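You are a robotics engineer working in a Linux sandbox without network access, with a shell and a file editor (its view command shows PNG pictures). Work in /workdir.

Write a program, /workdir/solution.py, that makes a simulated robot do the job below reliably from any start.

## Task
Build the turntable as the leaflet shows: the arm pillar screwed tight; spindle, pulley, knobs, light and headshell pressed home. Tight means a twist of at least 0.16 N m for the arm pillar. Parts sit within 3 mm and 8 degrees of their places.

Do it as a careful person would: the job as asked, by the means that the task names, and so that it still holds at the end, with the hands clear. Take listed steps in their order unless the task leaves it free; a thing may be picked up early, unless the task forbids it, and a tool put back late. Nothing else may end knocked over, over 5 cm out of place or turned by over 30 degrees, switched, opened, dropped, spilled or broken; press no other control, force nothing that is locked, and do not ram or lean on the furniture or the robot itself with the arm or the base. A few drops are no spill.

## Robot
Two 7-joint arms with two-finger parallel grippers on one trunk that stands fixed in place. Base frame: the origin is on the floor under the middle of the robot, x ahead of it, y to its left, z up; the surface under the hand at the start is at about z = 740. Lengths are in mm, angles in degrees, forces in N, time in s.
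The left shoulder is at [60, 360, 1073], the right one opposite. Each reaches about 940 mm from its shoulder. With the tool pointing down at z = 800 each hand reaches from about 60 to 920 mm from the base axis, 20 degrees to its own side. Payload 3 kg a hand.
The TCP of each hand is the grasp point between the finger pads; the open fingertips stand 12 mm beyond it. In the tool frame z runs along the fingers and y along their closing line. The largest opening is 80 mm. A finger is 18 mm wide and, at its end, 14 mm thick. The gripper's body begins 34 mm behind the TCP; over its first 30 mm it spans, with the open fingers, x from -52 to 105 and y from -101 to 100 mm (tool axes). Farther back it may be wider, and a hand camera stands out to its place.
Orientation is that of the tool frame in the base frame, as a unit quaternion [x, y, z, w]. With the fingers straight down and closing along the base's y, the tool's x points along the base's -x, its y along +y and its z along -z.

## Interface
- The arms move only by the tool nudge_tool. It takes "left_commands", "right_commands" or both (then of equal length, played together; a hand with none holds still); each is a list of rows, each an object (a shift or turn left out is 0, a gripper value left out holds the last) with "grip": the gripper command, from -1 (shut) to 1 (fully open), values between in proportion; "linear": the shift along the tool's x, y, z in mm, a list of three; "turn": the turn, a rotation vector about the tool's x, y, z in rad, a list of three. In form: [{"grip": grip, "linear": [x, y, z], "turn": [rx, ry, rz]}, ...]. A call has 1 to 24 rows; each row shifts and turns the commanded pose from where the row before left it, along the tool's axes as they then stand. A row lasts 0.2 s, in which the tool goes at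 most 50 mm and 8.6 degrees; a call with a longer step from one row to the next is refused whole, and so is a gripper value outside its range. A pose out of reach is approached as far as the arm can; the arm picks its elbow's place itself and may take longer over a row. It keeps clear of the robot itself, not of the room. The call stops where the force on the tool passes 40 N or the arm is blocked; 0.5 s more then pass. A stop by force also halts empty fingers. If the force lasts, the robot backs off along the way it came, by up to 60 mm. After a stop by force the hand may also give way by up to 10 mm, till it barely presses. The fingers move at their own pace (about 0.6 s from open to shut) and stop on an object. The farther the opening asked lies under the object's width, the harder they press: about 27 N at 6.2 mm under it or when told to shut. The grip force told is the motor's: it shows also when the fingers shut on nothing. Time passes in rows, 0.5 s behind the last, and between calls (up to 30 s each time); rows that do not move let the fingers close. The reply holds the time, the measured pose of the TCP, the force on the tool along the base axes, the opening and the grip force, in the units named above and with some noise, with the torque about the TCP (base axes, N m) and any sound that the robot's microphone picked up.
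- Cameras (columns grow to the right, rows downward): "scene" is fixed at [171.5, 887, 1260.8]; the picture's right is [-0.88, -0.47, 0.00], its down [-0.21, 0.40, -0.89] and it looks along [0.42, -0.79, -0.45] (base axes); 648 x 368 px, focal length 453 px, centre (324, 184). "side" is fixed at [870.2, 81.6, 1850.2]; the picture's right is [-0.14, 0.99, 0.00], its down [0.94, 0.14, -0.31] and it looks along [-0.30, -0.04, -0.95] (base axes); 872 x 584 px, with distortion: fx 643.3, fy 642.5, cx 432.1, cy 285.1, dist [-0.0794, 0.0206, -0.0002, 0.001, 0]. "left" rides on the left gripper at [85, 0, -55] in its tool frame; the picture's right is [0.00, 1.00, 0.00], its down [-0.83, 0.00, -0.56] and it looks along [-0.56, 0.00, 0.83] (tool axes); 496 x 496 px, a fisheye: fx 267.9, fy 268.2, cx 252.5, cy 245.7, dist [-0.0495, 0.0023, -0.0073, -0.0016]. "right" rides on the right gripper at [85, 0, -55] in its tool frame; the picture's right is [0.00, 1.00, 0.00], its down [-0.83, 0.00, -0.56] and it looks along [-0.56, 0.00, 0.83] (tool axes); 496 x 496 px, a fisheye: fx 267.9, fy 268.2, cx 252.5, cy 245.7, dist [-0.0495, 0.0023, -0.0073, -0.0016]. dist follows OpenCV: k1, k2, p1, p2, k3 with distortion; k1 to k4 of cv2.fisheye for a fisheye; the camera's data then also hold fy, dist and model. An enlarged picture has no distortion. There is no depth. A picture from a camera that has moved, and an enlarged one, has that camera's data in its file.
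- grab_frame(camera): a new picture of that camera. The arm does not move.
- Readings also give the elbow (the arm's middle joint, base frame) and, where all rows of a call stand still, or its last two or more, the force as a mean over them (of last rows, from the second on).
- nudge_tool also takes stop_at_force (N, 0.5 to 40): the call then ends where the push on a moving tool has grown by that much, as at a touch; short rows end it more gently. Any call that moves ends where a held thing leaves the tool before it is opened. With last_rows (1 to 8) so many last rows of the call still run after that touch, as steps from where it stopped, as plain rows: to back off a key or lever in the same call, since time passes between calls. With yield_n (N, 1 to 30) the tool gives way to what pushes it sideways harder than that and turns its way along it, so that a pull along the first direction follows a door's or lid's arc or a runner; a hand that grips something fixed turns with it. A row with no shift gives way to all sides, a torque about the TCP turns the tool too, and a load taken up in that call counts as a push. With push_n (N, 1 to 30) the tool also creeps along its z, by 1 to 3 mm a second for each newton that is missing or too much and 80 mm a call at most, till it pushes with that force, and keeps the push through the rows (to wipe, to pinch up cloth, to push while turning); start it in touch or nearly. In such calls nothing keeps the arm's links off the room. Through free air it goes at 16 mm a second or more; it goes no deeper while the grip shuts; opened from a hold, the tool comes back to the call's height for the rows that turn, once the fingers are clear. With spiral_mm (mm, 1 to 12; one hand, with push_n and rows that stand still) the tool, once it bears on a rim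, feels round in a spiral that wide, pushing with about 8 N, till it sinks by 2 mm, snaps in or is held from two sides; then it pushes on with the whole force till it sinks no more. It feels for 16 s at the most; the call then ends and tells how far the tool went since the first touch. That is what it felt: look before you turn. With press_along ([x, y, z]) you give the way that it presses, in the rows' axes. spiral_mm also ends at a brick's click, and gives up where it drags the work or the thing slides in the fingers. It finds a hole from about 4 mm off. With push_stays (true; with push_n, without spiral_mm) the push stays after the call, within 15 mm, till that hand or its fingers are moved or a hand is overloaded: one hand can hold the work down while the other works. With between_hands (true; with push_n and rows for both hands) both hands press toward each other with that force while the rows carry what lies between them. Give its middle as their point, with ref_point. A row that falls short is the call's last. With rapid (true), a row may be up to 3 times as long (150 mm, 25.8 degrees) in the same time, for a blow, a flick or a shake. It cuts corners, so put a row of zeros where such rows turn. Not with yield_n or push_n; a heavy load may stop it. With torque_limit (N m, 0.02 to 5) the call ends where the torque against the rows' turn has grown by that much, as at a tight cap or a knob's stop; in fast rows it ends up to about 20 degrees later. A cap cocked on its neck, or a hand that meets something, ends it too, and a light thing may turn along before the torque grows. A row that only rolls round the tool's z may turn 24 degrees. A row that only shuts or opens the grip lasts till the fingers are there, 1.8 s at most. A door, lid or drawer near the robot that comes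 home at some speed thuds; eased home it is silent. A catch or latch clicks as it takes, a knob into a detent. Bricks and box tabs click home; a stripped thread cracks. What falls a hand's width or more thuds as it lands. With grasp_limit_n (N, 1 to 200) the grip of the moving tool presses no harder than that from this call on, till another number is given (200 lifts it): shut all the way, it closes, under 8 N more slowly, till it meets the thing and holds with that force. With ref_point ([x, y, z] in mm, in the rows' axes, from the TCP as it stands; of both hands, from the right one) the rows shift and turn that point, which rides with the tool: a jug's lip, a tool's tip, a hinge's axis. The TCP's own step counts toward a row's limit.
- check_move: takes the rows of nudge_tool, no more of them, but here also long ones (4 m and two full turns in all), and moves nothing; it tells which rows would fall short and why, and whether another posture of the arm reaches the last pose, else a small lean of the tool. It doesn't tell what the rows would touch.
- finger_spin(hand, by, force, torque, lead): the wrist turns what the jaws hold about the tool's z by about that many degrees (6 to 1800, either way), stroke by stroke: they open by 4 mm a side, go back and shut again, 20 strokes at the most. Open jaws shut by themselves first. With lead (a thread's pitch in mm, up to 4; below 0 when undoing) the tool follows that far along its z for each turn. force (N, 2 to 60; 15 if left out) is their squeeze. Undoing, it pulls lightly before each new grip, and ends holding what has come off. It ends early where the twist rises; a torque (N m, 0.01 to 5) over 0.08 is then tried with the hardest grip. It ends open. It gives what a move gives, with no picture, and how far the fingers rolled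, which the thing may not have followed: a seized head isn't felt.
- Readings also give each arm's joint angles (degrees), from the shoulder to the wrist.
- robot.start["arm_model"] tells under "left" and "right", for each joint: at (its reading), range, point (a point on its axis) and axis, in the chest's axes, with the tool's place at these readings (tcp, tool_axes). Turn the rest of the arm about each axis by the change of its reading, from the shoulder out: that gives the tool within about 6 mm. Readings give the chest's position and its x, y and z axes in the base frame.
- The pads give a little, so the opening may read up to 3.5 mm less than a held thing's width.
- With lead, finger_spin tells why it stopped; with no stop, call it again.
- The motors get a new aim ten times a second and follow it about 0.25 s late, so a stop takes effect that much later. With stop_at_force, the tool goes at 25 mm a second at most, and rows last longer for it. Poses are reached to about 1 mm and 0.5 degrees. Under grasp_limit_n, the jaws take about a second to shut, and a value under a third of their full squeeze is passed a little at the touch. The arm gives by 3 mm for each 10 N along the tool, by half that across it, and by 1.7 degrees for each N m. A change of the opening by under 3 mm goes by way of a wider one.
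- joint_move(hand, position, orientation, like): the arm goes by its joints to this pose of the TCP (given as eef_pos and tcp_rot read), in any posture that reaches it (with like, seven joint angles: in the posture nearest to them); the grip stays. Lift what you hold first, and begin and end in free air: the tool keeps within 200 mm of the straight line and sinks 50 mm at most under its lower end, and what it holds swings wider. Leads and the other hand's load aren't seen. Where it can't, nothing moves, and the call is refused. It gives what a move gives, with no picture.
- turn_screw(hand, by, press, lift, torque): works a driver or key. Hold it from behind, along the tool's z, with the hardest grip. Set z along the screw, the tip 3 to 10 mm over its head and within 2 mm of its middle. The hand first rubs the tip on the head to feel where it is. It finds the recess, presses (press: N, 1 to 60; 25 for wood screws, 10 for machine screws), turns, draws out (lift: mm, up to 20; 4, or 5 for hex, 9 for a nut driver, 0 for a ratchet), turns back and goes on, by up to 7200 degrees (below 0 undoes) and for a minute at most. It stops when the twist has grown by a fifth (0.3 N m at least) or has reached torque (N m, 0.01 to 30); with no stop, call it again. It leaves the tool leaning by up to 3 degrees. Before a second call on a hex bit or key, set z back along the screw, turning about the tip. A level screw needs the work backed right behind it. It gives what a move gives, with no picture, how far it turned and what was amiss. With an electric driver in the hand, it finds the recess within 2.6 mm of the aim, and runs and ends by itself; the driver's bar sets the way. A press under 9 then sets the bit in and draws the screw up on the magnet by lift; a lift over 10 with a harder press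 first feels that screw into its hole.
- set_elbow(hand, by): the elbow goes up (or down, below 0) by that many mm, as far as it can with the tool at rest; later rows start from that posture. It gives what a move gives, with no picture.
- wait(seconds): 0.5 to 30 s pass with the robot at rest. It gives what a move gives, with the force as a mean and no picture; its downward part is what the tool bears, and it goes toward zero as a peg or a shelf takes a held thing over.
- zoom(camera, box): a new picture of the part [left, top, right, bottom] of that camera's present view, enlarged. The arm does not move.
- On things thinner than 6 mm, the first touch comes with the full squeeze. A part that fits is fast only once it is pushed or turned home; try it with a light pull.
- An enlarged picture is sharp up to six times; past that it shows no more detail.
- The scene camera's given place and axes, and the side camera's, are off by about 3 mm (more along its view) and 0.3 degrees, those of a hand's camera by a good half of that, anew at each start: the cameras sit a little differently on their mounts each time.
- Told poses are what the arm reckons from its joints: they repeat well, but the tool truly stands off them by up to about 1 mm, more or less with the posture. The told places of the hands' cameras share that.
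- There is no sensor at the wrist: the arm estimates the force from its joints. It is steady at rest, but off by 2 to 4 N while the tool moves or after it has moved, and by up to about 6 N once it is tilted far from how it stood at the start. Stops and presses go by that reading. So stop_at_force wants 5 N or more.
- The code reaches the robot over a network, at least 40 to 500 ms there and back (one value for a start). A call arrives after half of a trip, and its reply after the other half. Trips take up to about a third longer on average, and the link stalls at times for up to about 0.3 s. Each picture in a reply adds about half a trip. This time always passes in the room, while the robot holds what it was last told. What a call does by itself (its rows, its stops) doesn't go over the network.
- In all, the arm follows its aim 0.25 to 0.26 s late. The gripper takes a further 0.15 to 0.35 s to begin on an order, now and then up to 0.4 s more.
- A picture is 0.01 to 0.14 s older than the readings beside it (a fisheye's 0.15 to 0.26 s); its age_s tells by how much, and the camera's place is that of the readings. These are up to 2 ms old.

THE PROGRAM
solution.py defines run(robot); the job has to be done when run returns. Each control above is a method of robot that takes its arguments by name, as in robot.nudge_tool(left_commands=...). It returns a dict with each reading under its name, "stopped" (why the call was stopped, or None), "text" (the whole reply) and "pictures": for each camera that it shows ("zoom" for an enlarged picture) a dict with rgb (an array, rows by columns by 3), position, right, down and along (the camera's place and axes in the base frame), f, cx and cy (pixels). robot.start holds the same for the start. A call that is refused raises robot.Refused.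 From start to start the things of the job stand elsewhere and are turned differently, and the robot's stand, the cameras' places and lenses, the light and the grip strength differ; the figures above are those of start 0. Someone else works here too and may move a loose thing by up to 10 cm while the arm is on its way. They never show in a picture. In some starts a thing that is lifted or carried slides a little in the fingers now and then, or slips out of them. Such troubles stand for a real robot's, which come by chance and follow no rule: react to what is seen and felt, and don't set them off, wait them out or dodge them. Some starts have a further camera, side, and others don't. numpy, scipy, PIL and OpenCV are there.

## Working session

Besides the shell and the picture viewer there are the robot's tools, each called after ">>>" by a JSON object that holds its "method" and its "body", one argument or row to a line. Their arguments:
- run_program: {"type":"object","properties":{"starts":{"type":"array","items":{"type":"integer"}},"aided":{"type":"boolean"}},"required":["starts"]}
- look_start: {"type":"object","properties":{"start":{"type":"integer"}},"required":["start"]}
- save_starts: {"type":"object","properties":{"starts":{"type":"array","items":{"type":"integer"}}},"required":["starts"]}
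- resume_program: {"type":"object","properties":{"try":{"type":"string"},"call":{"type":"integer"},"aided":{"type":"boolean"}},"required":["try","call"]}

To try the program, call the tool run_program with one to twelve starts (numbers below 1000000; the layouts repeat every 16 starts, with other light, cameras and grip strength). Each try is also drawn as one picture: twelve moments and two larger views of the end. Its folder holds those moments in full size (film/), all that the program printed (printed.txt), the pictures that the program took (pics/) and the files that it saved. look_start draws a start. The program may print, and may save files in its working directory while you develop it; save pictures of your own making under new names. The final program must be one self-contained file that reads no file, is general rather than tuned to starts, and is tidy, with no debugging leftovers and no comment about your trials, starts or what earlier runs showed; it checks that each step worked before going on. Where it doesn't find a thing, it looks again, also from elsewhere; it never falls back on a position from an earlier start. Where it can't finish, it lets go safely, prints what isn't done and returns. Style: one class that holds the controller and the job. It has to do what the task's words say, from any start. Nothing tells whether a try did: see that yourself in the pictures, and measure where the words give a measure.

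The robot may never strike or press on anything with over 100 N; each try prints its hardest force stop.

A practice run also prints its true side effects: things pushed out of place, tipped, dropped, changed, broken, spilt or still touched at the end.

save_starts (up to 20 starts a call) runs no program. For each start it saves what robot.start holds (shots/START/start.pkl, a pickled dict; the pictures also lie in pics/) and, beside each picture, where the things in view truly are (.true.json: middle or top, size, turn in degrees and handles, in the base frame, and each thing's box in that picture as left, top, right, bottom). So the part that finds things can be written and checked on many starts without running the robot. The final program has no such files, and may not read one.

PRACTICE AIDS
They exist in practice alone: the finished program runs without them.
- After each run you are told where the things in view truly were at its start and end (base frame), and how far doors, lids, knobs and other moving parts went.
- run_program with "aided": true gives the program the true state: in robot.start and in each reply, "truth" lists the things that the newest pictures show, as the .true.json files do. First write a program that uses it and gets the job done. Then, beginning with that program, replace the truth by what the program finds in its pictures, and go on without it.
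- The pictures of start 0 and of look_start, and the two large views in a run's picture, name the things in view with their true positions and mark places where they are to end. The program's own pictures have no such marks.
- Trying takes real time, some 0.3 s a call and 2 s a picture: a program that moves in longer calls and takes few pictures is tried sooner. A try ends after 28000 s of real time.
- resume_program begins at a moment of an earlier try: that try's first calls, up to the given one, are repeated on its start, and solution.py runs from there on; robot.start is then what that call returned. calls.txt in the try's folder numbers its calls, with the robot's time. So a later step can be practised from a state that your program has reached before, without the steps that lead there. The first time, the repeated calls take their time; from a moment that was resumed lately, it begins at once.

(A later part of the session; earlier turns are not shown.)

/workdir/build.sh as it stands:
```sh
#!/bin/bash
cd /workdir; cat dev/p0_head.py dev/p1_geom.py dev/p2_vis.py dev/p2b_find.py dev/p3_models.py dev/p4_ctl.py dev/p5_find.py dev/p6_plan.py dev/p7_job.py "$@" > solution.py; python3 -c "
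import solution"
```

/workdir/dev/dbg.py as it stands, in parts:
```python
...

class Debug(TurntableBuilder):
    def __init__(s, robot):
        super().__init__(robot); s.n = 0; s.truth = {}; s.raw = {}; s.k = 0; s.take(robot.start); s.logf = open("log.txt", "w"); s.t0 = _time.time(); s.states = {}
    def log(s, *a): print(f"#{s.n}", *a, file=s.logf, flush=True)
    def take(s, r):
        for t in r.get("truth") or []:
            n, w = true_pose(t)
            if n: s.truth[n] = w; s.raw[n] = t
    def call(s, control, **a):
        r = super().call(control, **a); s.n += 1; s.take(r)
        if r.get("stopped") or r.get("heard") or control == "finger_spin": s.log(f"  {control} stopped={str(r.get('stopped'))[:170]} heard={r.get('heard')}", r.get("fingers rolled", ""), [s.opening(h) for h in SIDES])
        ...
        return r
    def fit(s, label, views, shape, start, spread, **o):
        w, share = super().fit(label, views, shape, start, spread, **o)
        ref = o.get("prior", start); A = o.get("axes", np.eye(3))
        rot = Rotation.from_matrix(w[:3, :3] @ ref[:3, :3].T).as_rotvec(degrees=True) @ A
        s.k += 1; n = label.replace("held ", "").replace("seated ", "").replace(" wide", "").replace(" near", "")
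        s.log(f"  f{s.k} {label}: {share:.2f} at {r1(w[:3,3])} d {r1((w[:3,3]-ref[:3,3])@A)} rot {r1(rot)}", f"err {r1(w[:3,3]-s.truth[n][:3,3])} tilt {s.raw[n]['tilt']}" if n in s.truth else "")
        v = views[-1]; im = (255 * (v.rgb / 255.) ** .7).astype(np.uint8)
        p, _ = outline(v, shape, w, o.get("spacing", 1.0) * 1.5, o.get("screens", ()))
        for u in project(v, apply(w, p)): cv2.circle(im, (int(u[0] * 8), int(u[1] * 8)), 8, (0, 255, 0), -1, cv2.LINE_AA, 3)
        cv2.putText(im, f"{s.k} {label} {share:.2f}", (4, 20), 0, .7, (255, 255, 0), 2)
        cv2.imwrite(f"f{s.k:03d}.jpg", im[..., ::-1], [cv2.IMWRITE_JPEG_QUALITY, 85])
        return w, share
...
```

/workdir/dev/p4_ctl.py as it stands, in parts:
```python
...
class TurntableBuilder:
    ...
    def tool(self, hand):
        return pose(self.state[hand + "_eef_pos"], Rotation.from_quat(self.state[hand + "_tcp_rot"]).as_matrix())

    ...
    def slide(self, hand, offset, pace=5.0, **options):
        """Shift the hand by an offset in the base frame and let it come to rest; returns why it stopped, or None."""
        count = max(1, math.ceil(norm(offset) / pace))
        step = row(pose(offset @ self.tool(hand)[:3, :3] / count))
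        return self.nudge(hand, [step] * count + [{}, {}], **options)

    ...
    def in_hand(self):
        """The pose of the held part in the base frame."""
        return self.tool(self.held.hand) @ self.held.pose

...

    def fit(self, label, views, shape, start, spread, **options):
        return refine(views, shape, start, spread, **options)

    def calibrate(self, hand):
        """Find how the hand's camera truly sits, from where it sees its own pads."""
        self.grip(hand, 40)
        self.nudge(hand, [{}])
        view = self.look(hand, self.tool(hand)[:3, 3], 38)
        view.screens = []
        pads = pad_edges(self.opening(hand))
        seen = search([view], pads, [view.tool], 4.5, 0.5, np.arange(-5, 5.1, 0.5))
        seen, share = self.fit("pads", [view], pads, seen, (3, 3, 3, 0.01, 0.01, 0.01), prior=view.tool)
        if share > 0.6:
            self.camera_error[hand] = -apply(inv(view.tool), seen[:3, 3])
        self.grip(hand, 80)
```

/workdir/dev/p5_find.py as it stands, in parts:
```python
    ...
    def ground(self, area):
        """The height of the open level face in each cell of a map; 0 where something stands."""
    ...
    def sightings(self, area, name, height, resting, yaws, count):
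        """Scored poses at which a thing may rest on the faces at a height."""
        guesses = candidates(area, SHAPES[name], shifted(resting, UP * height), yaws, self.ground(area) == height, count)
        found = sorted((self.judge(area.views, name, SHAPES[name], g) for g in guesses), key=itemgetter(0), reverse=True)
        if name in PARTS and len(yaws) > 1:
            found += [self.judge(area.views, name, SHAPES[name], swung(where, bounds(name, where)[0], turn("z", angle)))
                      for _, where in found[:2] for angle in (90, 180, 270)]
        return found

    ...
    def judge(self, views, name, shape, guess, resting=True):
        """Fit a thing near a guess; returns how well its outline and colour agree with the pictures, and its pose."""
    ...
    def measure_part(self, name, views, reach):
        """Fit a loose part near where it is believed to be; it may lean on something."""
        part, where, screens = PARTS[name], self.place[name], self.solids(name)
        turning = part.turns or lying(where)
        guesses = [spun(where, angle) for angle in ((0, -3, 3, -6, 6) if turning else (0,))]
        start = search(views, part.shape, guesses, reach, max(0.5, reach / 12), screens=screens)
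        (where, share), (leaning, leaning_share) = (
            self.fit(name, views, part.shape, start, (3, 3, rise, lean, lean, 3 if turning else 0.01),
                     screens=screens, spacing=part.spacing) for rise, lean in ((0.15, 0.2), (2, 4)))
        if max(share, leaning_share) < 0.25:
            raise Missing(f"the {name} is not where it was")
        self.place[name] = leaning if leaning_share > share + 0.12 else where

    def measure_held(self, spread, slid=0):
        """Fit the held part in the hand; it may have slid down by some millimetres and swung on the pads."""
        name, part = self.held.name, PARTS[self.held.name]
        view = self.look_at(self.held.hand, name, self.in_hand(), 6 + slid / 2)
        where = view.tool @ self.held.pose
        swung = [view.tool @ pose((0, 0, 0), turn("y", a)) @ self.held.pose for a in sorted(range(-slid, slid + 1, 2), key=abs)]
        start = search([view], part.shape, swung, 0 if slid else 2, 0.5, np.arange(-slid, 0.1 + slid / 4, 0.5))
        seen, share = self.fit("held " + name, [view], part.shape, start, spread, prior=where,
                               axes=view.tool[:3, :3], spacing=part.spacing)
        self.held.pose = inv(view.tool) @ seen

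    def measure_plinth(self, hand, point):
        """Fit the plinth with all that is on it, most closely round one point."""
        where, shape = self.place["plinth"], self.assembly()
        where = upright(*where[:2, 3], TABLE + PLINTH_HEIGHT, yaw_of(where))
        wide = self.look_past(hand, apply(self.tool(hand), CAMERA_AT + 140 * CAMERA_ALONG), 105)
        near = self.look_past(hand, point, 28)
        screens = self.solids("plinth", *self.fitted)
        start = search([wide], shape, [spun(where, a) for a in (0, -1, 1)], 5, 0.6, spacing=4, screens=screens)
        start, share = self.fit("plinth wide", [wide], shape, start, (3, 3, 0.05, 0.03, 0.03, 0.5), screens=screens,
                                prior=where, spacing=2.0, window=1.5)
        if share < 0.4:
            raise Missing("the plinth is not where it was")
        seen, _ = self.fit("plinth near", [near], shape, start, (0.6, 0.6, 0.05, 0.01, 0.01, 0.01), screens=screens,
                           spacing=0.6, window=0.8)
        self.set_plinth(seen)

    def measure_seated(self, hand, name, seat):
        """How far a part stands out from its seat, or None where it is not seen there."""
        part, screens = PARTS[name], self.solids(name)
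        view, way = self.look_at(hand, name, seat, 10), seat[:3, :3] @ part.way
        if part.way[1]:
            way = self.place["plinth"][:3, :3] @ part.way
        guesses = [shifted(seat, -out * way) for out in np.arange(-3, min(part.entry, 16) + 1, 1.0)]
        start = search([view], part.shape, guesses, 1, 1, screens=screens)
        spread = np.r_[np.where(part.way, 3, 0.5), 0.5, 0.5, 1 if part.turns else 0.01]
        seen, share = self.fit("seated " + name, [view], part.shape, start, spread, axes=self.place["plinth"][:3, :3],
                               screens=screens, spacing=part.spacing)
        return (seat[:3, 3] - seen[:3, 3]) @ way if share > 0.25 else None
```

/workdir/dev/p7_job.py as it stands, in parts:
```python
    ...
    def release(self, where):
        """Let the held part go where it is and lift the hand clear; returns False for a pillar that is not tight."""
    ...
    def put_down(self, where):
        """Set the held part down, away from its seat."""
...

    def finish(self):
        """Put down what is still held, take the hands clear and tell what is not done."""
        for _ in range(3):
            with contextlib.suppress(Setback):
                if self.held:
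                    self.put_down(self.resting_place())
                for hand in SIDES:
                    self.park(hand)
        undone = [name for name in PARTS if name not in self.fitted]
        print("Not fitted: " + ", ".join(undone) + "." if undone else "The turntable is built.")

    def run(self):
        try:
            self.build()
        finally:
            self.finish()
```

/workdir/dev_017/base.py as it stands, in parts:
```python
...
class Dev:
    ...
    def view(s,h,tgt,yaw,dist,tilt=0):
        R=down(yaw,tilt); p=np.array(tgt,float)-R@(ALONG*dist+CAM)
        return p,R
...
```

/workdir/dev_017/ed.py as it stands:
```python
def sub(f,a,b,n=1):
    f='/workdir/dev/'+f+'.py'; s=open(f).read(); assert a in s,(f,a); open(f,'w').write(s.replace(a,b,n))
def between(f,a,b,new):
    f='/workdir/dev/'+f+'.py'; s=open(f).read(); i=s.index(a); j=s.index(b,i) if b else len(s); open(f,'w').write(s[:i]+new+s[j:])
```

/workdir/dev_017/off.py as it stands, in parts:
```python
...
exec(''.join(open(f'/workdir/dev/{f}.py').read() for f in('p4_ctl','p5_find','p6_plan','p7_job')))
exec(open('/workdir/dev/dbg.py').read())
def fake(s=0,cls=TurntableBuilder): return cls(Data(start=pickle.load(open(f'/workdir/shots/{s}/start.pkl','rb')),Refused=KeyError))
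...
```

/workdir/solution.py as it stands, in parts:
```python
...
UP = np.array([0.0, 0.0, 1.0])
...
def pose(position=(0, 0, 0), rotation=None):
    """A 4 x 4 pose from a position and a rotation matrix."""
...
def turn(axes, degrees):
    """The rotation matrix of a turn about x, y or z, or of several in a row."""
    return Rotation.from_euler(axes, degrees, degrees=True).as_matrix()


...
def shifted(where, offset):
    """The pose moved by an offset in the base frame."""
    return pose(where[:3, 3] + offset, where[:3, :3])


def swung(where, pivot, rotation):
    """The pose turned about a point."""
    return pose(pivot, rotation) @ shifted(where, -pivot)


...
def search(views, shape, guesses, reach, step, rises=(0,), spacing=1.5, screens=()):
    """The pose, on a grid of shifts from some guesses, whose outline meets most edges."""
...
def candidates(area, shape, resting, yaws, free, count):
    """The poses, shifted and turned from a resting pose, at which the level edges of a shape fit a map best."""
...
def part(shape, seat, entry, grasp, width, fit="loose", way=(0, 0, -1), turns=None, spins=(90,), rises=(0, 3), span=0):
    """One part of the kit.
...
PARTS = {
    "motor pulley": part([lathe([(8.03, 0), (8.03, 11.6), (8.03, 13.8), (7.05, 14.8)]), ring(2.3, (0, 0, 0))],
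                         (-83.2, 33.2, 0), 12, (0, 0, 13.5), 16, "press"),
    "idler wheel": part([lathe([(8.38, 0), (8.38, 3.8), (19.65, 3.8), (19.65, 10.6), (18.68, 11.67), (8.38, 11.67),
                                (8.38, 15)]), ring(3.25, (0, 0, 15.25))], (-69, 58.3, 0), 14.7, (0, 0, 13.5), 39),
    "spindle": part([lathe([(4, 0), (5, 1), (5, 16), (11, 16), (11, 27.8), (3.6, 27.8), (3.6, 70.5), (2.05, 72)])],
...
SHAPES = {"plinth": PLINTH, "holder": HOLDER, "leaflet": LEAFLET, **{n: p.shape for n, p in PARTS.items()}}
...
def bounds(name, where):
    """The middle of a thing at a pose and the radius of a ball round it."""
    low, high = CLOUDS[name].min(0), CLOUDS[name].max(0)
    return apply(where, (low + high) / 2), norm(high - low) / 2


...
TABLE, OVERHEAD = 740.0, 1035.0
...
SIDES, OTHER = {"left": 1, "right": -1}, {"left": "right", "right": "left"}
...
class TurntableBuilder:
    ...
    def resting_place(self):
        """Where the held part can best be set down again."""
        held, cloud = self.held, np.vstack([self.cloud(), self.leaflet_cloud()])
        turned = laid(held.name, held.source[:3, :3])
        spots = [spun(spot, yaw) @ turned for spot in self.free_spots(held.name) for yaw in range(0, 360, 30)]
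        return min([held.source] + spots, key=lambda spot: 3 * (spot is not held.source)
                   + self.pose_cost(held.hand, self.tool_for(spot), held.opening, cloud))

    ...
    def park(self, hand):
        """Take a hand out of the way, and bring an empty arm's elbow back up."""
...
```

View /workdir/pics/m1.png

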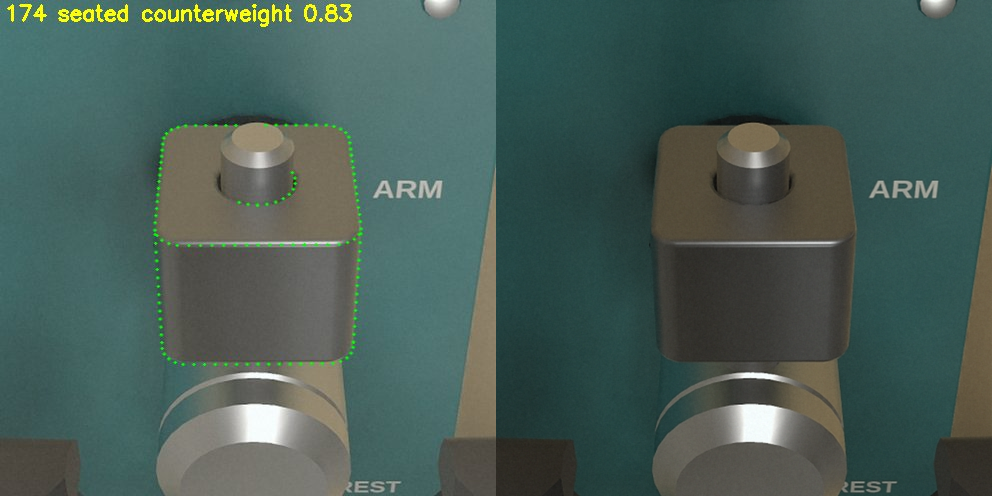

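```bash
cd /workdir && cat dev/p1_geom.py dev/p2_vis.py dev/p2b_find.py; cat dev/drop.py
```

```text
# ---------------------------------------------------------------- poses and solids

FINGERS_DOWN = np.diag([-1.0, 1.0, -1.0])
UP = np.array([0.0, 0.0, 1.0])
RAY_STEPS = np.r_[0.3:4:0.4, 4:30:1.2, 30:360:2.5]


def pose(position=(0, 0, 0), rotation=None):
    """A 4 x 4 pose from a position and a rotation matrix."""
    result = np.eye(4)
    result[:3, 3] = position
    if rotation is not None:
        result[:3, :3] = rotation
    return result


def turn(axes, degrees):
    """The rotation matrix of a turn about x, y or z, or of several in a row."""
    return Rotation.from_euler(axes, degrees, degrees=True).as_matrix()


def upright(x, y, z, yaw=0.0):
    return pose((x, y, z), turn("z", yaw))


def hand_pose(position, yaw, tilt=0.0, roll=0.0):
    """A hand whose camera looks along `yaw`, fingers down and then swung that way by `tilt`."""
    return pose(position, turn("z", yaw) @ turn("y", -tilt) @ turn("x", roll) @ FINGERS_DOWN)


def hand_angles(tool):
    """The yaw, tilt and roll of hand_pose."""
    return Rotation.from_matrix(tool[:3, :3] @ FINGERS_DOWN).as_euler("ZYX", degrees=True) * (1, -1, 1)


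def shifted(where, offset):
    """The pose moved by an offset in the base frame."""
    return pose(where[:3, 3] + offset, where[:3, :3])


def swung(where, pivot, rotation):
    """The pose turned about a point."""
    return pose(pivot, rotation) @ shifted(where, -pivot)


def spun(where, degrees):
    """The pose turned about the vertical through its own origin."""
    return swung(where, where[:3, 3], turn("z", degrees))


def gap(first, second):
    """The distance and the angle between two poses."""
    step = inv(first) @ second
    return norm(step[:3, 3]), math.degrees(Rotation.from_matrix(step[:3, :3]).magnitude())


def row(step):
    """A row of nudge_tool from a step in the tool's own axes."""
    return {"linear": step[:3, 3].tolist(), "turn": Rotation.from_matrix(step[:3, :3]).as_rotvec().tolist()}


def apply(where, points):
    return np.asarray(points, float) @ where[:3, :3].T + where[:3, 3]


def yaw_of(where):
    return math.degrees(math.atan2(where[1, 0], where[0, 0]))


def lean_of(where):
    """The angle between a pose's z axis and the vertical."""
    return math.degrees(math.acos(np.clip(where[2, 2], -1, 1)))


def wrap(degrees):
    return (degrees + 180.0) % 360.0 - 180.0


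def unit(vectors):
    return vectors / np.maximum(norm(vectors, axis=-1, keepdims=True), 1e-9)


def lathe(profile, at=(0, 0, 0), axis="z"):
    """A round solid from (radius, height) pairs; its axis runs along z or y through a point."""
    radius, height = np.array(profile, float).T
    frame = pose(at, turn("x", -90) if axis == "y" else None)
    return Data(kind="lathe", frame=frame, radius=radius, height=height + 1e-6 * np.arange(len(height)))


def ring(radius, at, axis="z"):
    """A circle drawn on a face, such as the mouth of a hole."""
    return lathe([(radius, 0)], at, axis)


def box(xs, ys, zs, rounding=0.0, axis="z"):
    """A block from its three spans; its four edges along z or y may be rounded."""
    low, high = np.array([xs, ys, zs], float).T
    frame = pose((low + high) / 2, turn("x", -90) if axis == "y" else None)
    return Data(kind="box", frame=frame, half=np.abs((high - low) / 2 @ frame[:3, :3]), rounding=rounding)


def inside(solid, points, margin):
    """Which points lie deeper than the margin within a solid."""
    local = (points - solid.frame[:3, 3]) @ solid.frame[:3, :3]
    if solid.kind == "box":
        within = (np.abs(local) < solid.half - margin).all(-1)
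        if solid.rounding:
            beyond = np.maximum(np.abs(local[..., :2]) - solid.half[:2] + solid.rounding, 0)
            within &= norm(beyond, axis=-1) < solid.rounding - margin
        return within
    radius = np.minimum(*(np.interp(local[..., 2] + step, solid.height, solid.radius, 0, 0)
                          for step in (-margin, margin)))
    return np.hypot(local[..., 0], local[..., 1]) < radius - margin


def solid_edges(solid, eye, spacing):
    """Points and tangents along the creases of a solid and its outline as seen from the eye."""
    points, tangents = [np.zeros((0, 3))], [np.zeros((0, 3))]
    eye = apply(inv(solid.frame), eye)

    def line(start, end):
        length = norm(end - start)
        if length > 2:
            count = max(2, int((length - 1.5) / spacing))
            points.append(start + np.outer(np.linspace(0.75, length - 0.75, count) / length, end - start))
            tangents.append(np.tile((end - start) / length, (count, 1)))

    def arc(middle, radius, first, span):
        count = math.ceil(span * max(radius / spacing, 2))
        angle = first + span * (np.arange(count) + 0.5) / count
        points.append(middle + radius * np.c_[np.cos(angle), np.sin(angle), 0 * angle])
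        tangents.append(np.c_[-np.sin(angle), np.cos(angle), 0 * angle])

    def grazing(middle, reach):
        x, y = (eye - middle)[:2]
        if abs(reach) >= math.hypot(x, y):
            return []
        angles = math.atan2(y, x) + np.array([-1, 1]) * math.acos(reach / math.hypot(x, y))
        return np.c_[np.cos(angles), np.sin(angles), (0, 0)]

    if solid.kind == "box":
        radius, up = solid.rounding, solid.half * (0, 0, 1)
        signs = np.array([(1, 1, 0), (-1, 1, 0), (-1, -1, 0), (1, -1, 0), (1, 1, 0)])
        corners = signs * (solid.half - radius)
        for index, (corner, following) in enumerate(zip(corners, corners[1:])):
            for end in (up, -up):
                out = end + radius * (signs[index] + signs[index + 1]) / 2
                line(corner + out, following + out)
                if radius:
                    arc(corner + end, radius, index * np.pi / 2, np.pi / 2)
            for out in grazing(corner, radius) if radius else signs[[index]]:
                if (out * signs[index] >= 0).all():
                    line(corner + radius * out - up, corner + radius * out + up)
    else:
        for radius, height in zip(solid.radius, solid.height):
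            arc((0, 0, height), radius, 0, 2 * np.pi)
        for r0, r1, z0, z1 in zip(solid.radius, solid.radius[1:], solid.height, solid.height[1:]):
            if z1 - z0 > 2:
                for out in grazing(0, r0 + (r1 - r0) * (eye[2] - z0) / (z1 - z0)):
                    line(r0 * out + (0, 0, z0), r1 * out + (0, 0, z1))
    return apply(solid.frame, np.vstack(points)), np.vstack(tangents) @ solid.frame[:3, :3].T


def moved(shape, where):
    """A list of solids carried to a pose."""
    return [Data(**{**vars(solid), "frame": where @ solid.frame}) for solid in shape]


def hidden(points, eye, shape):
    """Which points have a solid between them and the eye."""
    result = np.zeros(len(points), bool)
    ways, lengths = unit(eye - points), norm(eye - points, axis=1)
    for solid in shape:
        if solid.kind == "box":
            middle, radius = solid.frame[:3, 3], norm(solid.half)
        elif len(solid.radius) > 1:
            middle = apply(solid.frame, (0, 0, (solid.height[0] + solid.height[-1]) / 2))
            radius = math.hypot(solid.radius.max(), np.ptp(solid.height) / 2)
        else:
            continue
        nearest = ((middle - points) * ways).sum(1)
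        near = np.flatnonzero(~result & (norm(points + ways * nearest[:, None] - middle, axis=1) < radius))
        first = np.maximum(nearest[near] - radius, 0)
        steps = np.minimum(first[:, None] + RAY_STEPS[RAY_STEPS < 2 * radius], lengths[near, None])
        result[near] = inside(solid, points[near, None] + ways[near, None] * steps[..., None], 0.08).any(1)
    return result


def clearance(blocks, points):
    """The least distance from a cloud of points to some blocks."""
    gaps = [norm(np.maximum(np.abs((points - b.frame[:3, 3]) @ b.frame[:3, :3]) - b.half, 0), axis=1) for b in blocks]
    return np.min(gaps, initial=999.0)


def skin(shape, spacing):
    """A cloud of points over the surfaces of a shape."""
    clouds = []
    for solid in shape:
        if solid.kind == "box":
            grid = np.meshgrid(*(np.linspace(-h, h, 2 + int(2 * h / spacing)) for h in solid.half))
            local = np.stack(grid, -1).reshape(-1, 3)
            local = local[(np.abs(local) > solid.half - 1e-6).any(1)]
        elif len(solid.radius) > 1:
            corners = np.c_[np.r_[0, solid.radius, 0], np.r_[solid.height[0], solid.height, solid.height[-1]]]
            profile = np.vstack([np.linspace(a, b, 2 + int(norm(b - a) / spacing))[1:]
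                                 for a, b in zip(corners, corners[1:])])
            local = np.array([(r * math.cos(a), r * math.sin(a), z) for r, z in profile
                              for a in np.linspace(0, 2 * np.pi, 8 + int(6 * r / spacing), endpoint=False)])
        else:
            continue
        clouds.append(apply(solid.frame, local))
    return np.vstack(clouds)


# ---------------------------------------------------------------- fitting shapes to pictures

def project(view, points):
    """Pixels of base-frame points in an enlarged picture; points behind the camera land far outside."""
    local = (points - view.eye) @ view.axes.T
    depth = np.maximum(local[..., 2:], 1e-3)
    return view.focal * local[..., :2] / depth + view.centre


def in_picture(view, pixels, border=3):
    return ((pixels >= border) & (pixels < np.array(view.rgb.shape[1::-1]) - border)).all(-1)


def sample(image, pixels):
    """Interpolated values of an image at a two-dimensional array of pixels."""
    grid = np.clip(pixels, -9, 9999).astype(np.float32)
    return cv2.remap(image, grid[..., 0], grid[..., 1], cv2.INTER_LINEAR)


def shades(rgb):
    """Log brightness, redness and blueness, which a colour cast or a shadow only shifts."""
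    log = np.log(rgb.astype(np.float32) + 10)
    return np.dstack([log.mean(2), log[..., 0] - log[..., 1], log[..., 2] - log[..., 1]])


def edge_tensor(view):
    """The colour structure tensor of a picture, in units of the picture's own grain."""
    if view.tensor is None:
        image = cv2.GaussianBlur(shades(view.rgb) * np.float32([1, 1.2, 1.2]), (0, 0), 1.2)
        gx, gy = cv2.Sobel(image, -1, 1, 0, scale=0.125), cv2.Sobel(image, -1, 0, 1, scale=0.125)
        tensor = np.dstack([(gx * gx).sum(2), (gx * gy).sum(2), (gy * gy).sum(2)])
        grain = np.sqrt(np.percentile(tensor[..., 0] + tensor[..., 2], 40))
        view.tensor = tensor / np.float32(np.clip(2.5 * grain, 0.006, 0.02)) ** 2
    return view.tensor


def edge_field(view, blur):
    """Edge directions as doubled angles with lengths up to 1, spread over some pixels."""
    xx, xy, yy = np.moveaxis(edge_tensor(view), 2, 0)
    field = np.dstack([xx - yy, 2 * xy]) / (xx + yy + 2)[..., None]
    return cv2.GaussianBlur(field, (0, 0), blur) * np.float32(math.hypot(1, blur / 1.6))


def outline(view, shape, where, spacing, screens=()):
    """The visible edge points of a placed shape and their tangents, in the shape's own frame."""
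    back = inv(where)
    eye = apply(back, view.eye)
    points, tangents = (np.vstack(part) for part in zip(*(solid_edges(s, eye, spacing) for s in shape)))
    keep = in_picture(view, project(view, apply(where, points)))
    points, tangents = points[keep], tangents[keep]
    keep = ~hidden(points, eye, shape + moved(view.screens + list(screens), back))
    return points[keep], tangents[keep]


def edge_normals(view, points, tangents):
    """The pixels of edge points and the edge's unit normal at each."""
    pixels = project(view, points)
    along = unit(project(view, points + 0.1 * tangents) - pixels)
    return pixels, np.stack([-along[..., 1], along[..., 0]], -1)


def search(views, shape, guesses, reach, step, rises=(0,), spacing=1.5, screens=()):
    """The pose, on a grid of shifts from some guesses, whose outline meets most edges."""
    span = np.arange(-reach, reach + step / 2, step)
    offsets = np.array(list(itertools.product(span, span, rises)))
    best_score, best = -1.0, guesses[0]
    fields = [edge_field(v, max(1.0, 0.5 * step * v.focal / norm(v.eye - best[:3, 3]))) for v in views]
    for where in guesses:
        score, count = np.zeros(len(offsets)), 0
        for view, field in zip(views, fields):
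            points, tangents = outline(view, shape, where, spacing, screens)
            if len(points):
                points = apply(where, points)
                nx, ny = edge_normals(view, points, tangents @ where[:3, :3].T)[1].T
                found = sample(field, project(view, points + offsets[:, None]))
                score += found[..., 0] @ (nx * nx - ny * ny) + found[..., 1] @ (2 * nx * ny)
                count += len(points)
        if count and score.max() / count > best_score:
            best_score, best = score.max() / count, shifted(where, offsets[score.argmax()])
    return best


def nearest_edges(view, pixels, normals, window):
    """For each outline point: the offset to the likeliest edge along its normal, and its strength."""
    steps = np.arange(-2.5 * window - 1, 2.5 * window + 1.1, 0.5)
    xx, xy, yy = np.moveaxis(sample(edge_tensor(view), pixels[:, None] + steps[:, None] * normals[:, None]), 2, 0)
    nx, ny = normals[:, :1], normals[:, 1:]
    across = np.maximum(xx * nx * nx + 2 * xy * nx * ny + yy * ny * ny, 0)
    response = np.sqrt(across)
    excess = np.maximum(response - 1.5 * np.sqrt(np.maximum(xx + yy - across, 0)), 0)
    strength = (excess ** 2 / (excess ** 2 + 1))[:, 1:-1]
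    before, here, after = response[:, :-2], response[:, 1:-1], response[:, 2:]
    merit = strength * ((here >= before) & (here > after)) * np.exp(-0.5 * (steps[1:-1] / window) ** 2)
    pick = np.arange(len(pixels)), merit.argmax(1)
    bend = np.minimum(before[pick] - 2 * here[pick] + after[pick], -1e-6)
    offset = steps[1:-1][pick[1]] + np.clip(0.25 * (before[pick] - after[pick]) / bend, -0.25, 0.25)
    return offset, strength[pick] * (merit[pick] > 0)


def refine(views, shape, start, spread, prior=None, axes=None, window=1.0, spacing=1.0, screens=()):
    """Fit a shape to the edges in some pictures; returns its pose and the share of its outline that was met.

    spread holds the expected distance from the prior pose along and about the given axes (mm, degrees).
    Each picture may also be off a little as a whole, as the arm's reckoning is.
    """
    prior = start if prior is None else prior
    axes = np.eye(3) if axes is None else axes
    stiffness = np.r_[1 / np.array(spread[:3]), 1 / np.radians(spread[3:]), np.full(2 * len(views), 1 / 0.15)] ** 2
    where, slack, share = start.copy(), np.zeros((len(views), 2)), 0.0
    for round_ in range(9):
        if round_ % 4 == 0:
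            outlines = [outline(view, shape, where, spacing, screens) for view in views]
        away = np.r_[(where[:3, 3] - prior[:3, 3]) @ axes,
                     Rotation.from_matrix(where[:3, :3] @ prior[:3, :3].T).as_rotvec() @ axes, slack.ravel()]
        matrix, pull, met, count = np.diag(stiffness), -stiffness * away, 0.0, 0
        for index, (view, (points, tangents)) in enumerate(zip(views, outlines)):
            if len(points) < 8:
                continue
            points = apply(where, points)
            pixels, normals = edge_normals(view, points, tangents @ where[:3, :3].T)
            scale = view.focal / ((points - view.eye) @ view.axes[2])
            width = max(1.2, max(0.2, window * 0.65 ** round_) * np.median(scale))
            offset, strength = nearest_edges(view, pixels + slack[index] * scale[:, None], normals, width)
            weight = strength / (1 + (offset / (0.6 * width)) ** 2) ** 2 * 30 / len(points) / 0.1 ** 2
            tilt = (normals * (pixels - view.centre)).sum(1, keepdims=True) / view.focal
            outward = normals @ view.axes[:2] - tilt * view.axes[2]
            rows = np.zeros((len(points), len(stiffness)))
            rows[:, :3], rows[:, 3:6] = outward @ axes, np.cross(points - where[:3, 3], outward) @ axes
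            rows[:, 6 + 2 * index:8 + 2 * index] = normals
            matrix += rows.T @ (rows * weight[:, None])
            pull += rows.T @ (weight * offset / scale)
            met, count = met + (strength * (np.abs(offset) < 1.3 * width)).sum(), count + len(points)
        step = np.linalg.solve(matrix, pull)
        where = pose(where[:3, 3] + axes @ step[:3],
                     Rotation.from_rotvec(axes @ step[3:6]).as_matrix() @ where[:3, :3])
        slack += step[6:].reshape(-1, 2)
        share = met / max(count, 20)
    return where, share



# ---------------------------------------------------------------- finding things on the table

def overhead(view, area, height):
    """A picture redrawn as a map of a level plane: the map, which of its cells are seen, and where it belongs."""
    cells = np.stack(np.mgrid[0:area.size[0]:8, 0:area.size[1]:8], -1)
    points = np.dstack([area.corner + area.step * cells, np.full(cells.shape[:2], height)])
    seen = in_picture(view, project(view, points), 8) & (unit(view.eye - points)[..., 2] > 0.55)
    seen[seen] = ~hidden(points[seen], view.eye, view.screens)
    if not seen.any():
        return None
    low, high = cells[seen].min(0), np.minimum(cells[seen].max(0) + 1, area.size)
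    plane = np.c_[(0, area.step, 0), (area.step, 0, 0), np.r_[area.corner + area.step * low, height] - view.eye]
    camera = np.array([(view.focal, 0, view.centre[0]), (0, view.focal, view.centre[1]), (0, 0, 1)])
    size = tuple(int(n) for n in high - low)[::-1]
    rgb = cv2.warpPerspective(view.rgb, camera @ view.axes @ plane, size, borderMode=cv2.BORDER_REFLECT,
                              flags=cv2.INTER_LINEAR | cv2.WARP_INVERSE_MAP)
    seen = seen[low[0] // 8:high[0] // 8 + 1, low[1] // 8:high[1] // 8 + 1].astype(np.float32)
    return Data(rgb=rgb, tensor=None, seen=cv2.resize(seen, size) > 0.9, cells=np.s_[low[0]:high[0], low[1]:high[1]])


def edge_map(area, height):
    """The edges that the pictures of an area agree on in a level plane."""
    if height not in area.maps:
        total, count = np.zeros((*area.size, 2), np.float32), np.full((*area.size, 1), 0.3, np.float32)
        for flat in filter(None, (overhead(view, area, height) for view in area.views)):
            total[flat.cells] += edge_field(flat, 1.0) * flat.seen[..., None]
            count[flat.cells] += flat.seen[..., None]
        area.maps[height] = total / count
    return area.maps[height]


def map_area(views, low, high, step=1.25):
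    return Data(views=views, corner=np.array(low, float), step=step, maps={},
                size=np.ceil((np.array(high) - low) / step).astype(int))


def candidates(area, shape, resting, yaws, free, count):
    """The poses, shifted and turned from a resting pose, at which the level edges of a shape fit a map best."""
    eye = apply(inv(resting), resting[:3, 3] + (0.1, 0.1, 1500))
    points, tangents = (np.vstack(part) for part in zip(*(solid_edges(s, eye, area.step) for s in shape)))
    keep = ~hidden(points, eye, shape)
    points, tangents = apply(resting, points[keep]), tangents[keep] @ resting[:3, :3].T
    keep = np.abs(tangents[:, 2]) < 0.5
    points, tangents, levels = points[keep], tangents[keep], 4 * np.round(points[keep, 2] / 4)
    half = int(norm(points[:, :2], axis=1).max() / area.step) + 2
    best, best_yaw = np.full(area.size, -9.0, np.float32), np.zeros(area.size)
    for yaw in yaws:
        cells = np.round(points @ turn("z", yaw).T / area.step).astype(int)[:, :2] + half
        x, y, _ = (tangents @ turn("z", yaw).T).T
        score = np.zeros(area.size, np.float32)
        for level, channel in itertools.product(np.unique(levels), (0, 1)):
            kernel = np.zeros((2 * half + 1, 2 * half + 1), np.float32)
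            np.add.at(kernel, tuple(cells[levels == level].T), (x * x - y * y, -2 * x * y)[channel][levels == level])
            score += cv2.filter2D(edge_map(area, level)[..., channel], -1, kernel, borderType=cv2.BORDER_CONSTANT)
        best_yaw[score > best], best = yaw, np.maximum(best, score)
    best[~free] = -9
    peaks = np.argwhere((best == cv2.dilate(best, np.ones((13, 13)))) & (best > 0))
    peaks = peaks[np.argsort(-best[tuple(peaks.T)])[:count]]
    return [upright(*(area.corner + area.step * peak), 0, best_yaw[tuple(peak)]) @ resting for peak in peaks]


def best_views(views, middle, radius, count):
    """The pictures that show a ball most sharply, one from each standpoint."""
    chosen = []
    for view in sorted(views, key=lambda v: norm(v.eye - middle) ** 2 / v.focal):
        border = min(radius * view.focal / norm(view.eye - middle), 25)
        if in_picture(view, project(view, middle), border) and not hidden(middle[None], view.eye, view.screens)[0] \
                and all(norm(view.eye - other.eye) > 5 for other in chosen):
            chosen.append(view)
    return chosen[:count]


def colour_of(views, where, cloud, screens):
    """The median shades of what the pictures show of a placed shape."""
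    points = apply(where, cloud[::1 + len(cloud) // 300] * (0.85, 0.85, 1))
    found = [np.zeros((0, 3))]
    for view in views:
        pixels = project(view, points)
        pixels = pixels[in_picture(view, pixels) & ~hidden(points, view.eye, view.screens + screens)]
        if len(pixels):
            found.append(shades(sample(view.rgb, pixels[None]))[0])
    return np.median(np.vstack(found), 0) if len(found) > 1 else np.full(3, 99.0)

class Dropper(Debug):
    DROP = [n for n in PARTS if n not in ("tonearm", "platter", "idler wheel")]
    LIMIT = 4
    def __init__(s, robot):
        super().__init__(robot); s.dropped = set(); s.rng = np.random.default_rng(int(abs(robot.start["left_eef_pos"][0] * 10)) + SEED); s.local = None
    def line_up(s, seat):
        name, hand = s.held.name, s.held.hand
        if name in s.DROP and name not in s.dropped:
            s.dropped.add(name); part = PARTS[name]
            route = s.way_over(hand, s.tool_for(s.place["plinth"] @ shifted(seat, -(part.entry + 5) * part.way), UP * 35))
            poses = s.path(hand, route[:-1], 20); k = int(s.rng.uniform(0.15, 0.95) * len(poses))
            s.nudge(hand, [row(inv(a) @ b) for a, b in zip(poses[:k], poses[1:k + 1])] or [{}])
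            s.log("DROP", name, r1(s.in_hand()[:3, 3], 0)); s.local = name
            s.nudge(hand, [row(pose((0, 0, 0)))| {"grip": 1}])
        super().line_up(seat)
    def survey(s):
        name, s.local = s.local, None
        if name is None: return super().survey()
        s.surveys += 1; s.views = []; near = s.last_known[name][:2]
        for hand, points in SURVEY.items():
            points = [p for p in points if norm(p - near) < 270]
            if points: s.make_ready(hand)
            for p in points: s.views += s.scan(hand, p)
        _pickle.dump(([{k: v for k, v in vars(v).items() if k not in ('screens', 'tensor')} for v in s.views], s.truth, s.fitted), open(f"survey{s.surveys}.pkl", "wb"))
    def build(s):
        for hand in SIDES: s.calibrate(hand)
        lost = True
        NEEDS = {"platter": "spindle", "record weight": "platter", "tonearm": "arm pillar", "headshell": "tonearm", "counterweight": "tonearm"}
        for name in PARTS:
            if name in NEEDS and NEEDS[name] not in s.fitted: continue
            setbacks = 0
            for _ in range(14):
                try:
                    if lost:
                        s.survey(); s.doubtful.update([name] if setbacks else []); lost = False
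                    s.install(name)
                except Setback as setback:
                    print(f"Setback: {setback}.")
                    setbacks, lost = setbacks + 1, lost or isinstance(setback, Missing)
                    if s.local is None and not s.held and name in s.last_known and "to be seen" not in str(setback) and isinstance(setback, Missing): s.local = name
                if name in s.fitted or setbacks > s.LIMIT: break
            if name not in s.fitted:
                s.log("GIVE UP", name); s.local = None; lost = False
                if s.held: s.put_down(s.held.source)
                s.place.pop(name, None)
SEED = 0
def run(robot): Dropper(robot).run()
```

```bash
cd /workdir && rm -rf dev_020 && cp -r dev dev_020 && python3 - <<'E'
exec(open('/workdir/dev/ed.py').read())
sub('p4_ctl.py','''    def fit(self, label, views, shape, start, spread, **options):
        return refine(views, shape, start, spread, **options)

''','')
sub('p4_ctl.py','self.fit("pads", [view], pads,','refine([view], pads,')
sub('p5_find.py','''            self.fit(name, views, part.shape, start, (3, 3, rise, lean, lean, 3 if turning else 0.01),
                     screens=screens, spacing=part.spacing) for rise, lean in ((0.15, 0.2), (2, 4)))''','''            refine(views, part.shape, start, (3, 3, rise, lean, lean, 3 if turning else 0.01),
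                   screens=screens, spacing=part.spacing) for rise, lean in ((0.15, 0.2), (2, 4)))''')
sub('p5_find.py','''        swung = [view.tool @ pose((0, 0, 0), turn("y", a)) @ self.held.pose for a in sorted(range(-slid, slid + 1, 2), key=abs)]
        start = search([view], part.shape, swung, 0 if slid else 2, 0.5, np.arange(-slid, 0.1 + slid / 4, 0.5))
        seen, share = self.fit("held " + name, [view], part.shape, start, spread, prior=where,
                               axes=view.tool[:3, :3], spacing=part.spacing)
''','''        guesses = [view.tool @ pose((0, 0, 0), turn("y", angle)) @ self.held.pose
                   for angle in sorted(range(-slid, slid + 1, 2), key=abs)]
        start = search([view], part.shape, guesses, 0 if slid else 2, 0.5, np.arange(-slid, 0.1 + slid / 4, 0.5))
        seen, _ = refine([view], part.shape, start, spread, prior=where, axes=view.tool[:3, :3], spacing=part.spacing)
''')
sub('p5_find.py','''        start, share = self.fit("plinth wide", [wide], shape, start, (3, 3, 0.05, 0.03, 0.03, 0.5), screens=screens,
                                prior=where, spacing=2.0, window=1.5)''','''        start, share = refine([wide], shape, start, (3, 3, 0.05, 0.03, 0.03, 0.5), screens=screens, prior=where,
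                              spacing=2.0, window=1.5)''')
sub('p5_find.py','''        seen, _ = self.fit("plinth near", [near], shape, start, (0.6, 0.6, 0.05, 0.01, 0.01, 0.01), screens=screens,
                           spacing=0.6, window=0.8)''','''        seen, _ = refine([near], shape, start, (0.6, 0.6, 0.05, 0.01, 0.01, 0.01), screens=screens, spacing=0.6,
                         window=0.8)''')
sub('p5_find.py','''        seen, share = self.fit("seated " + name, [view], part.shape, start, spread, axes=self.place["plinth"][:3, :3],
                               screens=screens, spacing=part.spacing)''','''        seen, share = refine([view], part.shape, start, spread, axes=self.place["plinth"][:3, :3], screens=screens,
                             spacing=part.spacing)''')
sub('p5_find.py','''        guesses = candidates(area, SHAPES[name], shifted(resting, UP * height), yaws, self.ground(area) == height, count)
        found = sorted((self.judge(area.views, name, SHAPES[name], g) for g in guesses), key=itemgetter(0), reverse=True)
        if name in PARTS and len(yaws) > 1:
            found += [self.judge(area.views, name, SHAPES[name], swung(where, bounds(name, where)[0], turn("z", angle)))
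''','''        shape = SHAPES[name]
        guesses = candidates(area, shape, shifted(resting, UP * height), yaws, self.ground(area) == height, count)
        found = sorted((self.judge(area.views, name, shape, g) for g in guesses), key=itemgetter(0), reverse=True)
        if name in PARTS and len(yaws) > 1:
            found += [self.judge(area.views, name, shape, swung(where, bounds(name, where)[0], turn("z", angle)))
''')
between('p7_job.py','    def finish(self):','    def run(self):','''    def finish(self):
        """Set down what is still held, take the hands clear and tell what is not done."""
        for last_try in (False, False, True):
            with contextlib.suppress(Setback):
                if self.held and last_try:
                    self.slide(self.held.hand, UP * (TABLE - self.in_hand()[2, 3]), stop_at_force=6)
                    self.release(self.in_hand())
                elif self.held:
                    self.put_down(self.resting_place())
                for hand in SIDES:
                    self.park(hand)
        undone = [name for name in PARTS if name not in self.fitted]
        print("Not fitted: " + ", ".join(undone) + "." if undone else "The turntable is built.")

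''')
# debug: wrap refine by caller
s=open('dev/dbg.py').read()
a=s.index('    def fit(s, label'); b=s.index('        ref = o.get')
s=s[:a]+'    def fit(s, label, views, shape, start, spread, w, share, **o):\n'+s[b:]
s=s.replace('class Debug(TurntableBuilder):\n    def __init__(s, robot):\n','''import sys as _sys
_refine = refine; _dbg = []
def refine(views, shape, start, spread, **o):
    w, share = _refine(views, shape, start, spread, **o)
    f = _sys._getframe(1)
    if f.f_code.co_name == "<genexpr>": f = f.f_back
    c, n = f.f_code.co_name, f.f_locals.get("name")
    label = {"calibrate": "pads", "measure_part": n, "measure_held": f"held {n}", "measure_seated": f"seated {n}", "measure_plinth": "plinth wide" if "prior" in o else "plinth near"}.get(c)
    if label and _dbg: _dbg[-1].fit(label, views, shape, start, spread, w, share, **o)
    return w, share

class Debug(TurntableBuilder):
    def __init__(s, robot):
        _dbg.append(s)
''')
open('dev/dbg.py','w').write(s)
E
cat dev/ed.py; ./build.sh; awk 'length>120{print FILENAME": "FNR": "length}' solution.py; wc -l solution.py; python3 -m pyflakes solution.py 2>&1 | head; cp solution.py final_candidate.py; ./build.sh dev/dbg.py; grep -n "self.fit(" solution.py; sed -n '/^class Debug/,/def take/p' solution.py
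```

```text
def sub(f,a,b,n=1):
    f='/workdir/dev/'+f+'.py'; s=open(f).read(); assert a in s,(f,a); open(f,'w').write(s.replace(a,b,n))
def between(f,a,b,new):
    f='/workdir/dev/'+f+'.py'; s=open(f).read(); i=s.index(a); j=s.index(b,i) if b else len(s); open(f,'w').write(s[:i]+new+s[j:])
solution.py: 983: 121
solution.py: 984: 121
solution.py: 1121: 128
1553 solution.py
python3.13: No module named pyflakes
903:        seen, share = self.fit("pads", [view], pads, seen, (3, 3, 3, 0.01, 0.01, 0.01), prior=view.tool)
1110:            self.fit(name, views, part.shape, start, (3, 3, rise, lean, lean, 3 if turning else 0.01),
1123:        seen, share = self.fit("held " + name, [view], part.shape, start, spread, prior=where,
1135:        start, share = self.fit("plinth wide", [wide], shape, start, (3, 3, 0.05, 0.03, 0.03, 0.5), screens=screens,
1139:        seen, _ = self.fit("plinth near", [near], shape, start, (0.6, 0.6, 0.05, 0.01, 0.01, 0.01), screens=screens,
1152:        seen, share = self.fit("seated " + name, [view], part.shape, start, spread, axes=self.place["plinth"][:3, :3],
class Debug(TurntableBuilder):
    def __init__(s, robot):
        super().__init__(robot); s.n = 0; s.truth = {}; s.raw = {}; s.k = 0; s.take(robot.start); s.logf = open("log.txt", "w"); s.t0 = _time.time(); s.states = {}
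    def log(s, *a): print(f"#{s.n}", *a, file=s.logf, flush=True)
    def take(s, r):Traceback (most recent call last):
  File "<stdin>", line 2, in <module>
  File "<string>", line 2, in sub
FileNotFoundError: [Errno 2] No such file or directory: '/workdir/dev/p4_ctl.py.py'
```

```bash
cd /workdir && cat > dev/ed.py <<'E'
def _p(f): return '/workdir/dev/'+f+('' if f.endswith('.py') else '.py')
def sub(f,a,b,n=1):
    f=_p(f); s=open(f).read(); assert a in s,(f,a); open(f,'w').write(s.replace(a,b,n))
def between(f,a,b,new):
    f=_p(f); s=open(f).read(); i=s.index(a); j=s.index(b,i) if b else len(s); open(f,'w').write(s[:i]+new+s[j:])
E
python3 - <<'E'
exec(open('/workdir/dev/ed.py').read())
sub('p4_ctl.py','''    def fit(self, label, views, shape, start, spread, **options):
        return refine(views, shape, start, spread, **options)

''','')
sub('p4_ctl.py','self.fit("pads", [view], pads,','refine([view], pads,')
sub('p5_find.py','''            self.fit(name, views, part.shape, start, (3, 3, rise, lean, lean, 3 if turning else 0.01),
                     screens=screens, spacing=part.spacing) for rise, lean in ((0.15, 0.2), (2, 4)))''','''            refine(views, part.shape, start, (3, 3, rise, lean, lean, 3 if turning else 0.01),
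                   screens=screens, spacing=part.spacing) for rise, lean in ((0.15, 0.2), (2, 4)))''')
sub('p5_find.py','''        swung = [view.tool @ pose((0, 0, 0), turn("y", a)) @ self.held.pose for a in sorted(range(-slid, slid + 1, 2), key=abs)]
        start = search([view], part.shape, swung, 0 if slid else 2, 0.5, np.arange(-slid, 0.1 + slid / 4, 0.5))
        seen, share = self.fit("held " + name, [view], part.shape, start, spread, prior=where,
                               axes=view.tool[:3, :3], spacing=part.spacing)
''','''        guesses = [view.tool @ pose((0, 0, 0), turn("y", angle)) @ self.held.pose
                   for angle in sorted(range(-slid, slid + 1, 2), key=abs)]
        start = search([view], part.shape, guesses, 0 if slid else 2, 0.5, np.arange(-slid, 0.1 + slid / 4, 0.5))
        seen, _ = refine([view], part.shape, start, spread, prior=where, axes=view.tool[:3, :3], spacing=part.spacing)
''')
sub('p5_find.py','''        start, share = self.fit("plinth wide", [wide], shape, start, (3, 3, 0.05, 0.03, 0.03, 0.5), screens=screens,
                                prior=where, spacing=2.0, window=1.5)''','''        start, share = refine([wide], shape, start, (3, 3, 0.05, 0.03, 0.03, 0.5), screens=screens, prior=where,
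                              spacing=2.0, window=1.5)''')
sub('p5_find.py','''        seen, _ = self.fit("plinth near", [near], shape, start, (0.6, 0.6, 0.05, 0.01, 0.01, 0.01), screens=screens,
                           spacing=0.6, window=0.8)''','''        seen, _ = refine([near], shape, start, (0.6, 0.6, 0.05, 0.01, 0.01, 0.01), screens=screens, spacing=0.6,
                         window=0.8)''')
sub('p5_find.py','''        seen, share = self.fit("seated " + name, [view], part.shape, start, spread, axes=self.place["plinth"][:3, :3],
                               screens=screens, spacing=part.spacing)''','''        seen, share = refine([view], part.shape, start, spread, axes=self.place["plinth"][:3, :3], screens=screens,
                             spacing=part.spacing)''')
sub('p5_find.py','''        guesses = candidates(area, SHAPES[name], shifted(resting, UP * height), yaws, self.ground(area) == height, count)
        found = sorted((self.judge(area.views, name, SHAPES[name], g) for g in guesses), key=itemgetter(0), reverse=True)
        if name in PARTS and len(yaws) > 1:
            found += [self.judge(area.views, name, SHAPES[name], swung(where, bounds(name, where)[0], turn("z", angle)))
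''','''        shape = SHAPES[name]
        guesses = candidates(area, shape, shifted(resting, UP * height), yaws, self.ground(area) == height, count)
        found = sorted((self.judge(area.views, name, shape, g) for g in guesses), key=itemgetter(0), reverse=True)
        if name in PARTS and len(yaws) > 1:
            found += [self.judge(area.views, name, shape, swung(where, bounds(name, where)[0], turn("z", angle)))
''')
between('p7_job.py','    def finish(self):','    def run(self):','''    def finish(self):
        """Set down what is still held, take the hands clear and tell what is not done."""
        for last_try in (False, False, True):
            with contextlib.suppress(Setback):
                if self.held and last_try:
                    self.slide(self.held.hand, UP * (TABLE - self.in_hand()[2, 3]), stop_at_force=6)
                    self.release(self.in_hand())
                elif self.held:
                    self.put_down(self.resting_place())
                for hand in SIDES:
                    self.park(hand)
        undone = [name for name in PARTS if name not in self.fitted]
        print("Not fitted: " + ", ".join(undone) + "." if undone else "The turntable is built.")

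''')
# debug: wrap refine by caller
s=open('dev/dbg.py').read()
a=s.index('    def fit(s, label'); b=s.index('        ref = o.get')
s=s[:a]+'    def fit(s, label, views, shape, start, spread, w, share, **o):\n'+s[b:]
s=s.replace('class Debug(TurntableBuilder):\n    def __init__(s, robot):\n','''import sys as _sys
_refine = refine; _dbg = []
def refine(views, shape, start, spread, **o):
    w, share = _refine(views, shape, start, spread, **o)
    f = _sys._getframe(1)
    if f.f_code.co_name == "<genexpr>": f = f.f_back
    c, n = f.f_code.co_name, f.f_locals.get("name")
    label = {"calibrate": "pads", "measure_part": n, "measure_held": f"held {n}", "measure_seated": f"seated {n}", "measure_plinth": "plinth wide" if "prior" in o else "plinth near"}.get(c)
    if label and _dbg: _dbg[-1].fit(label, views, shape, start, spread, w, share, **o)
    return w, share

class Debug(TurntableBuilder):
    def __init__(s, robot):
        _dbg.append(s)
''')
open('dev/dbg.py','w').write(s)
E
./build.sh; awk 'length>120{print FILENAME": "FNR": "length}' solution.py; wc -l solution.py; cp solution.py final_candidate.py; ./build.sh dev/dbg.py; grep -n "self.fit(" solution.py; sed -n '/^class Debug/,/def take/p' solution.py
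```

```text
1554 solution.py
class Debug(TurntableBuilder):
    def __init__(s, robot):
        _dbg.append(s)
        super().__init__(robot); s.n = 0; s.truth = {}; s.raw = {}; s.k = 0; s.take(robot.start); s.logf = open("log.txt", "w"); s.t0 = _time.time(); s.states = {}
    def log(s, *a): print(f"#{s.n}", *a, file=s.logf, flush=True)
    def take(s, r):
```

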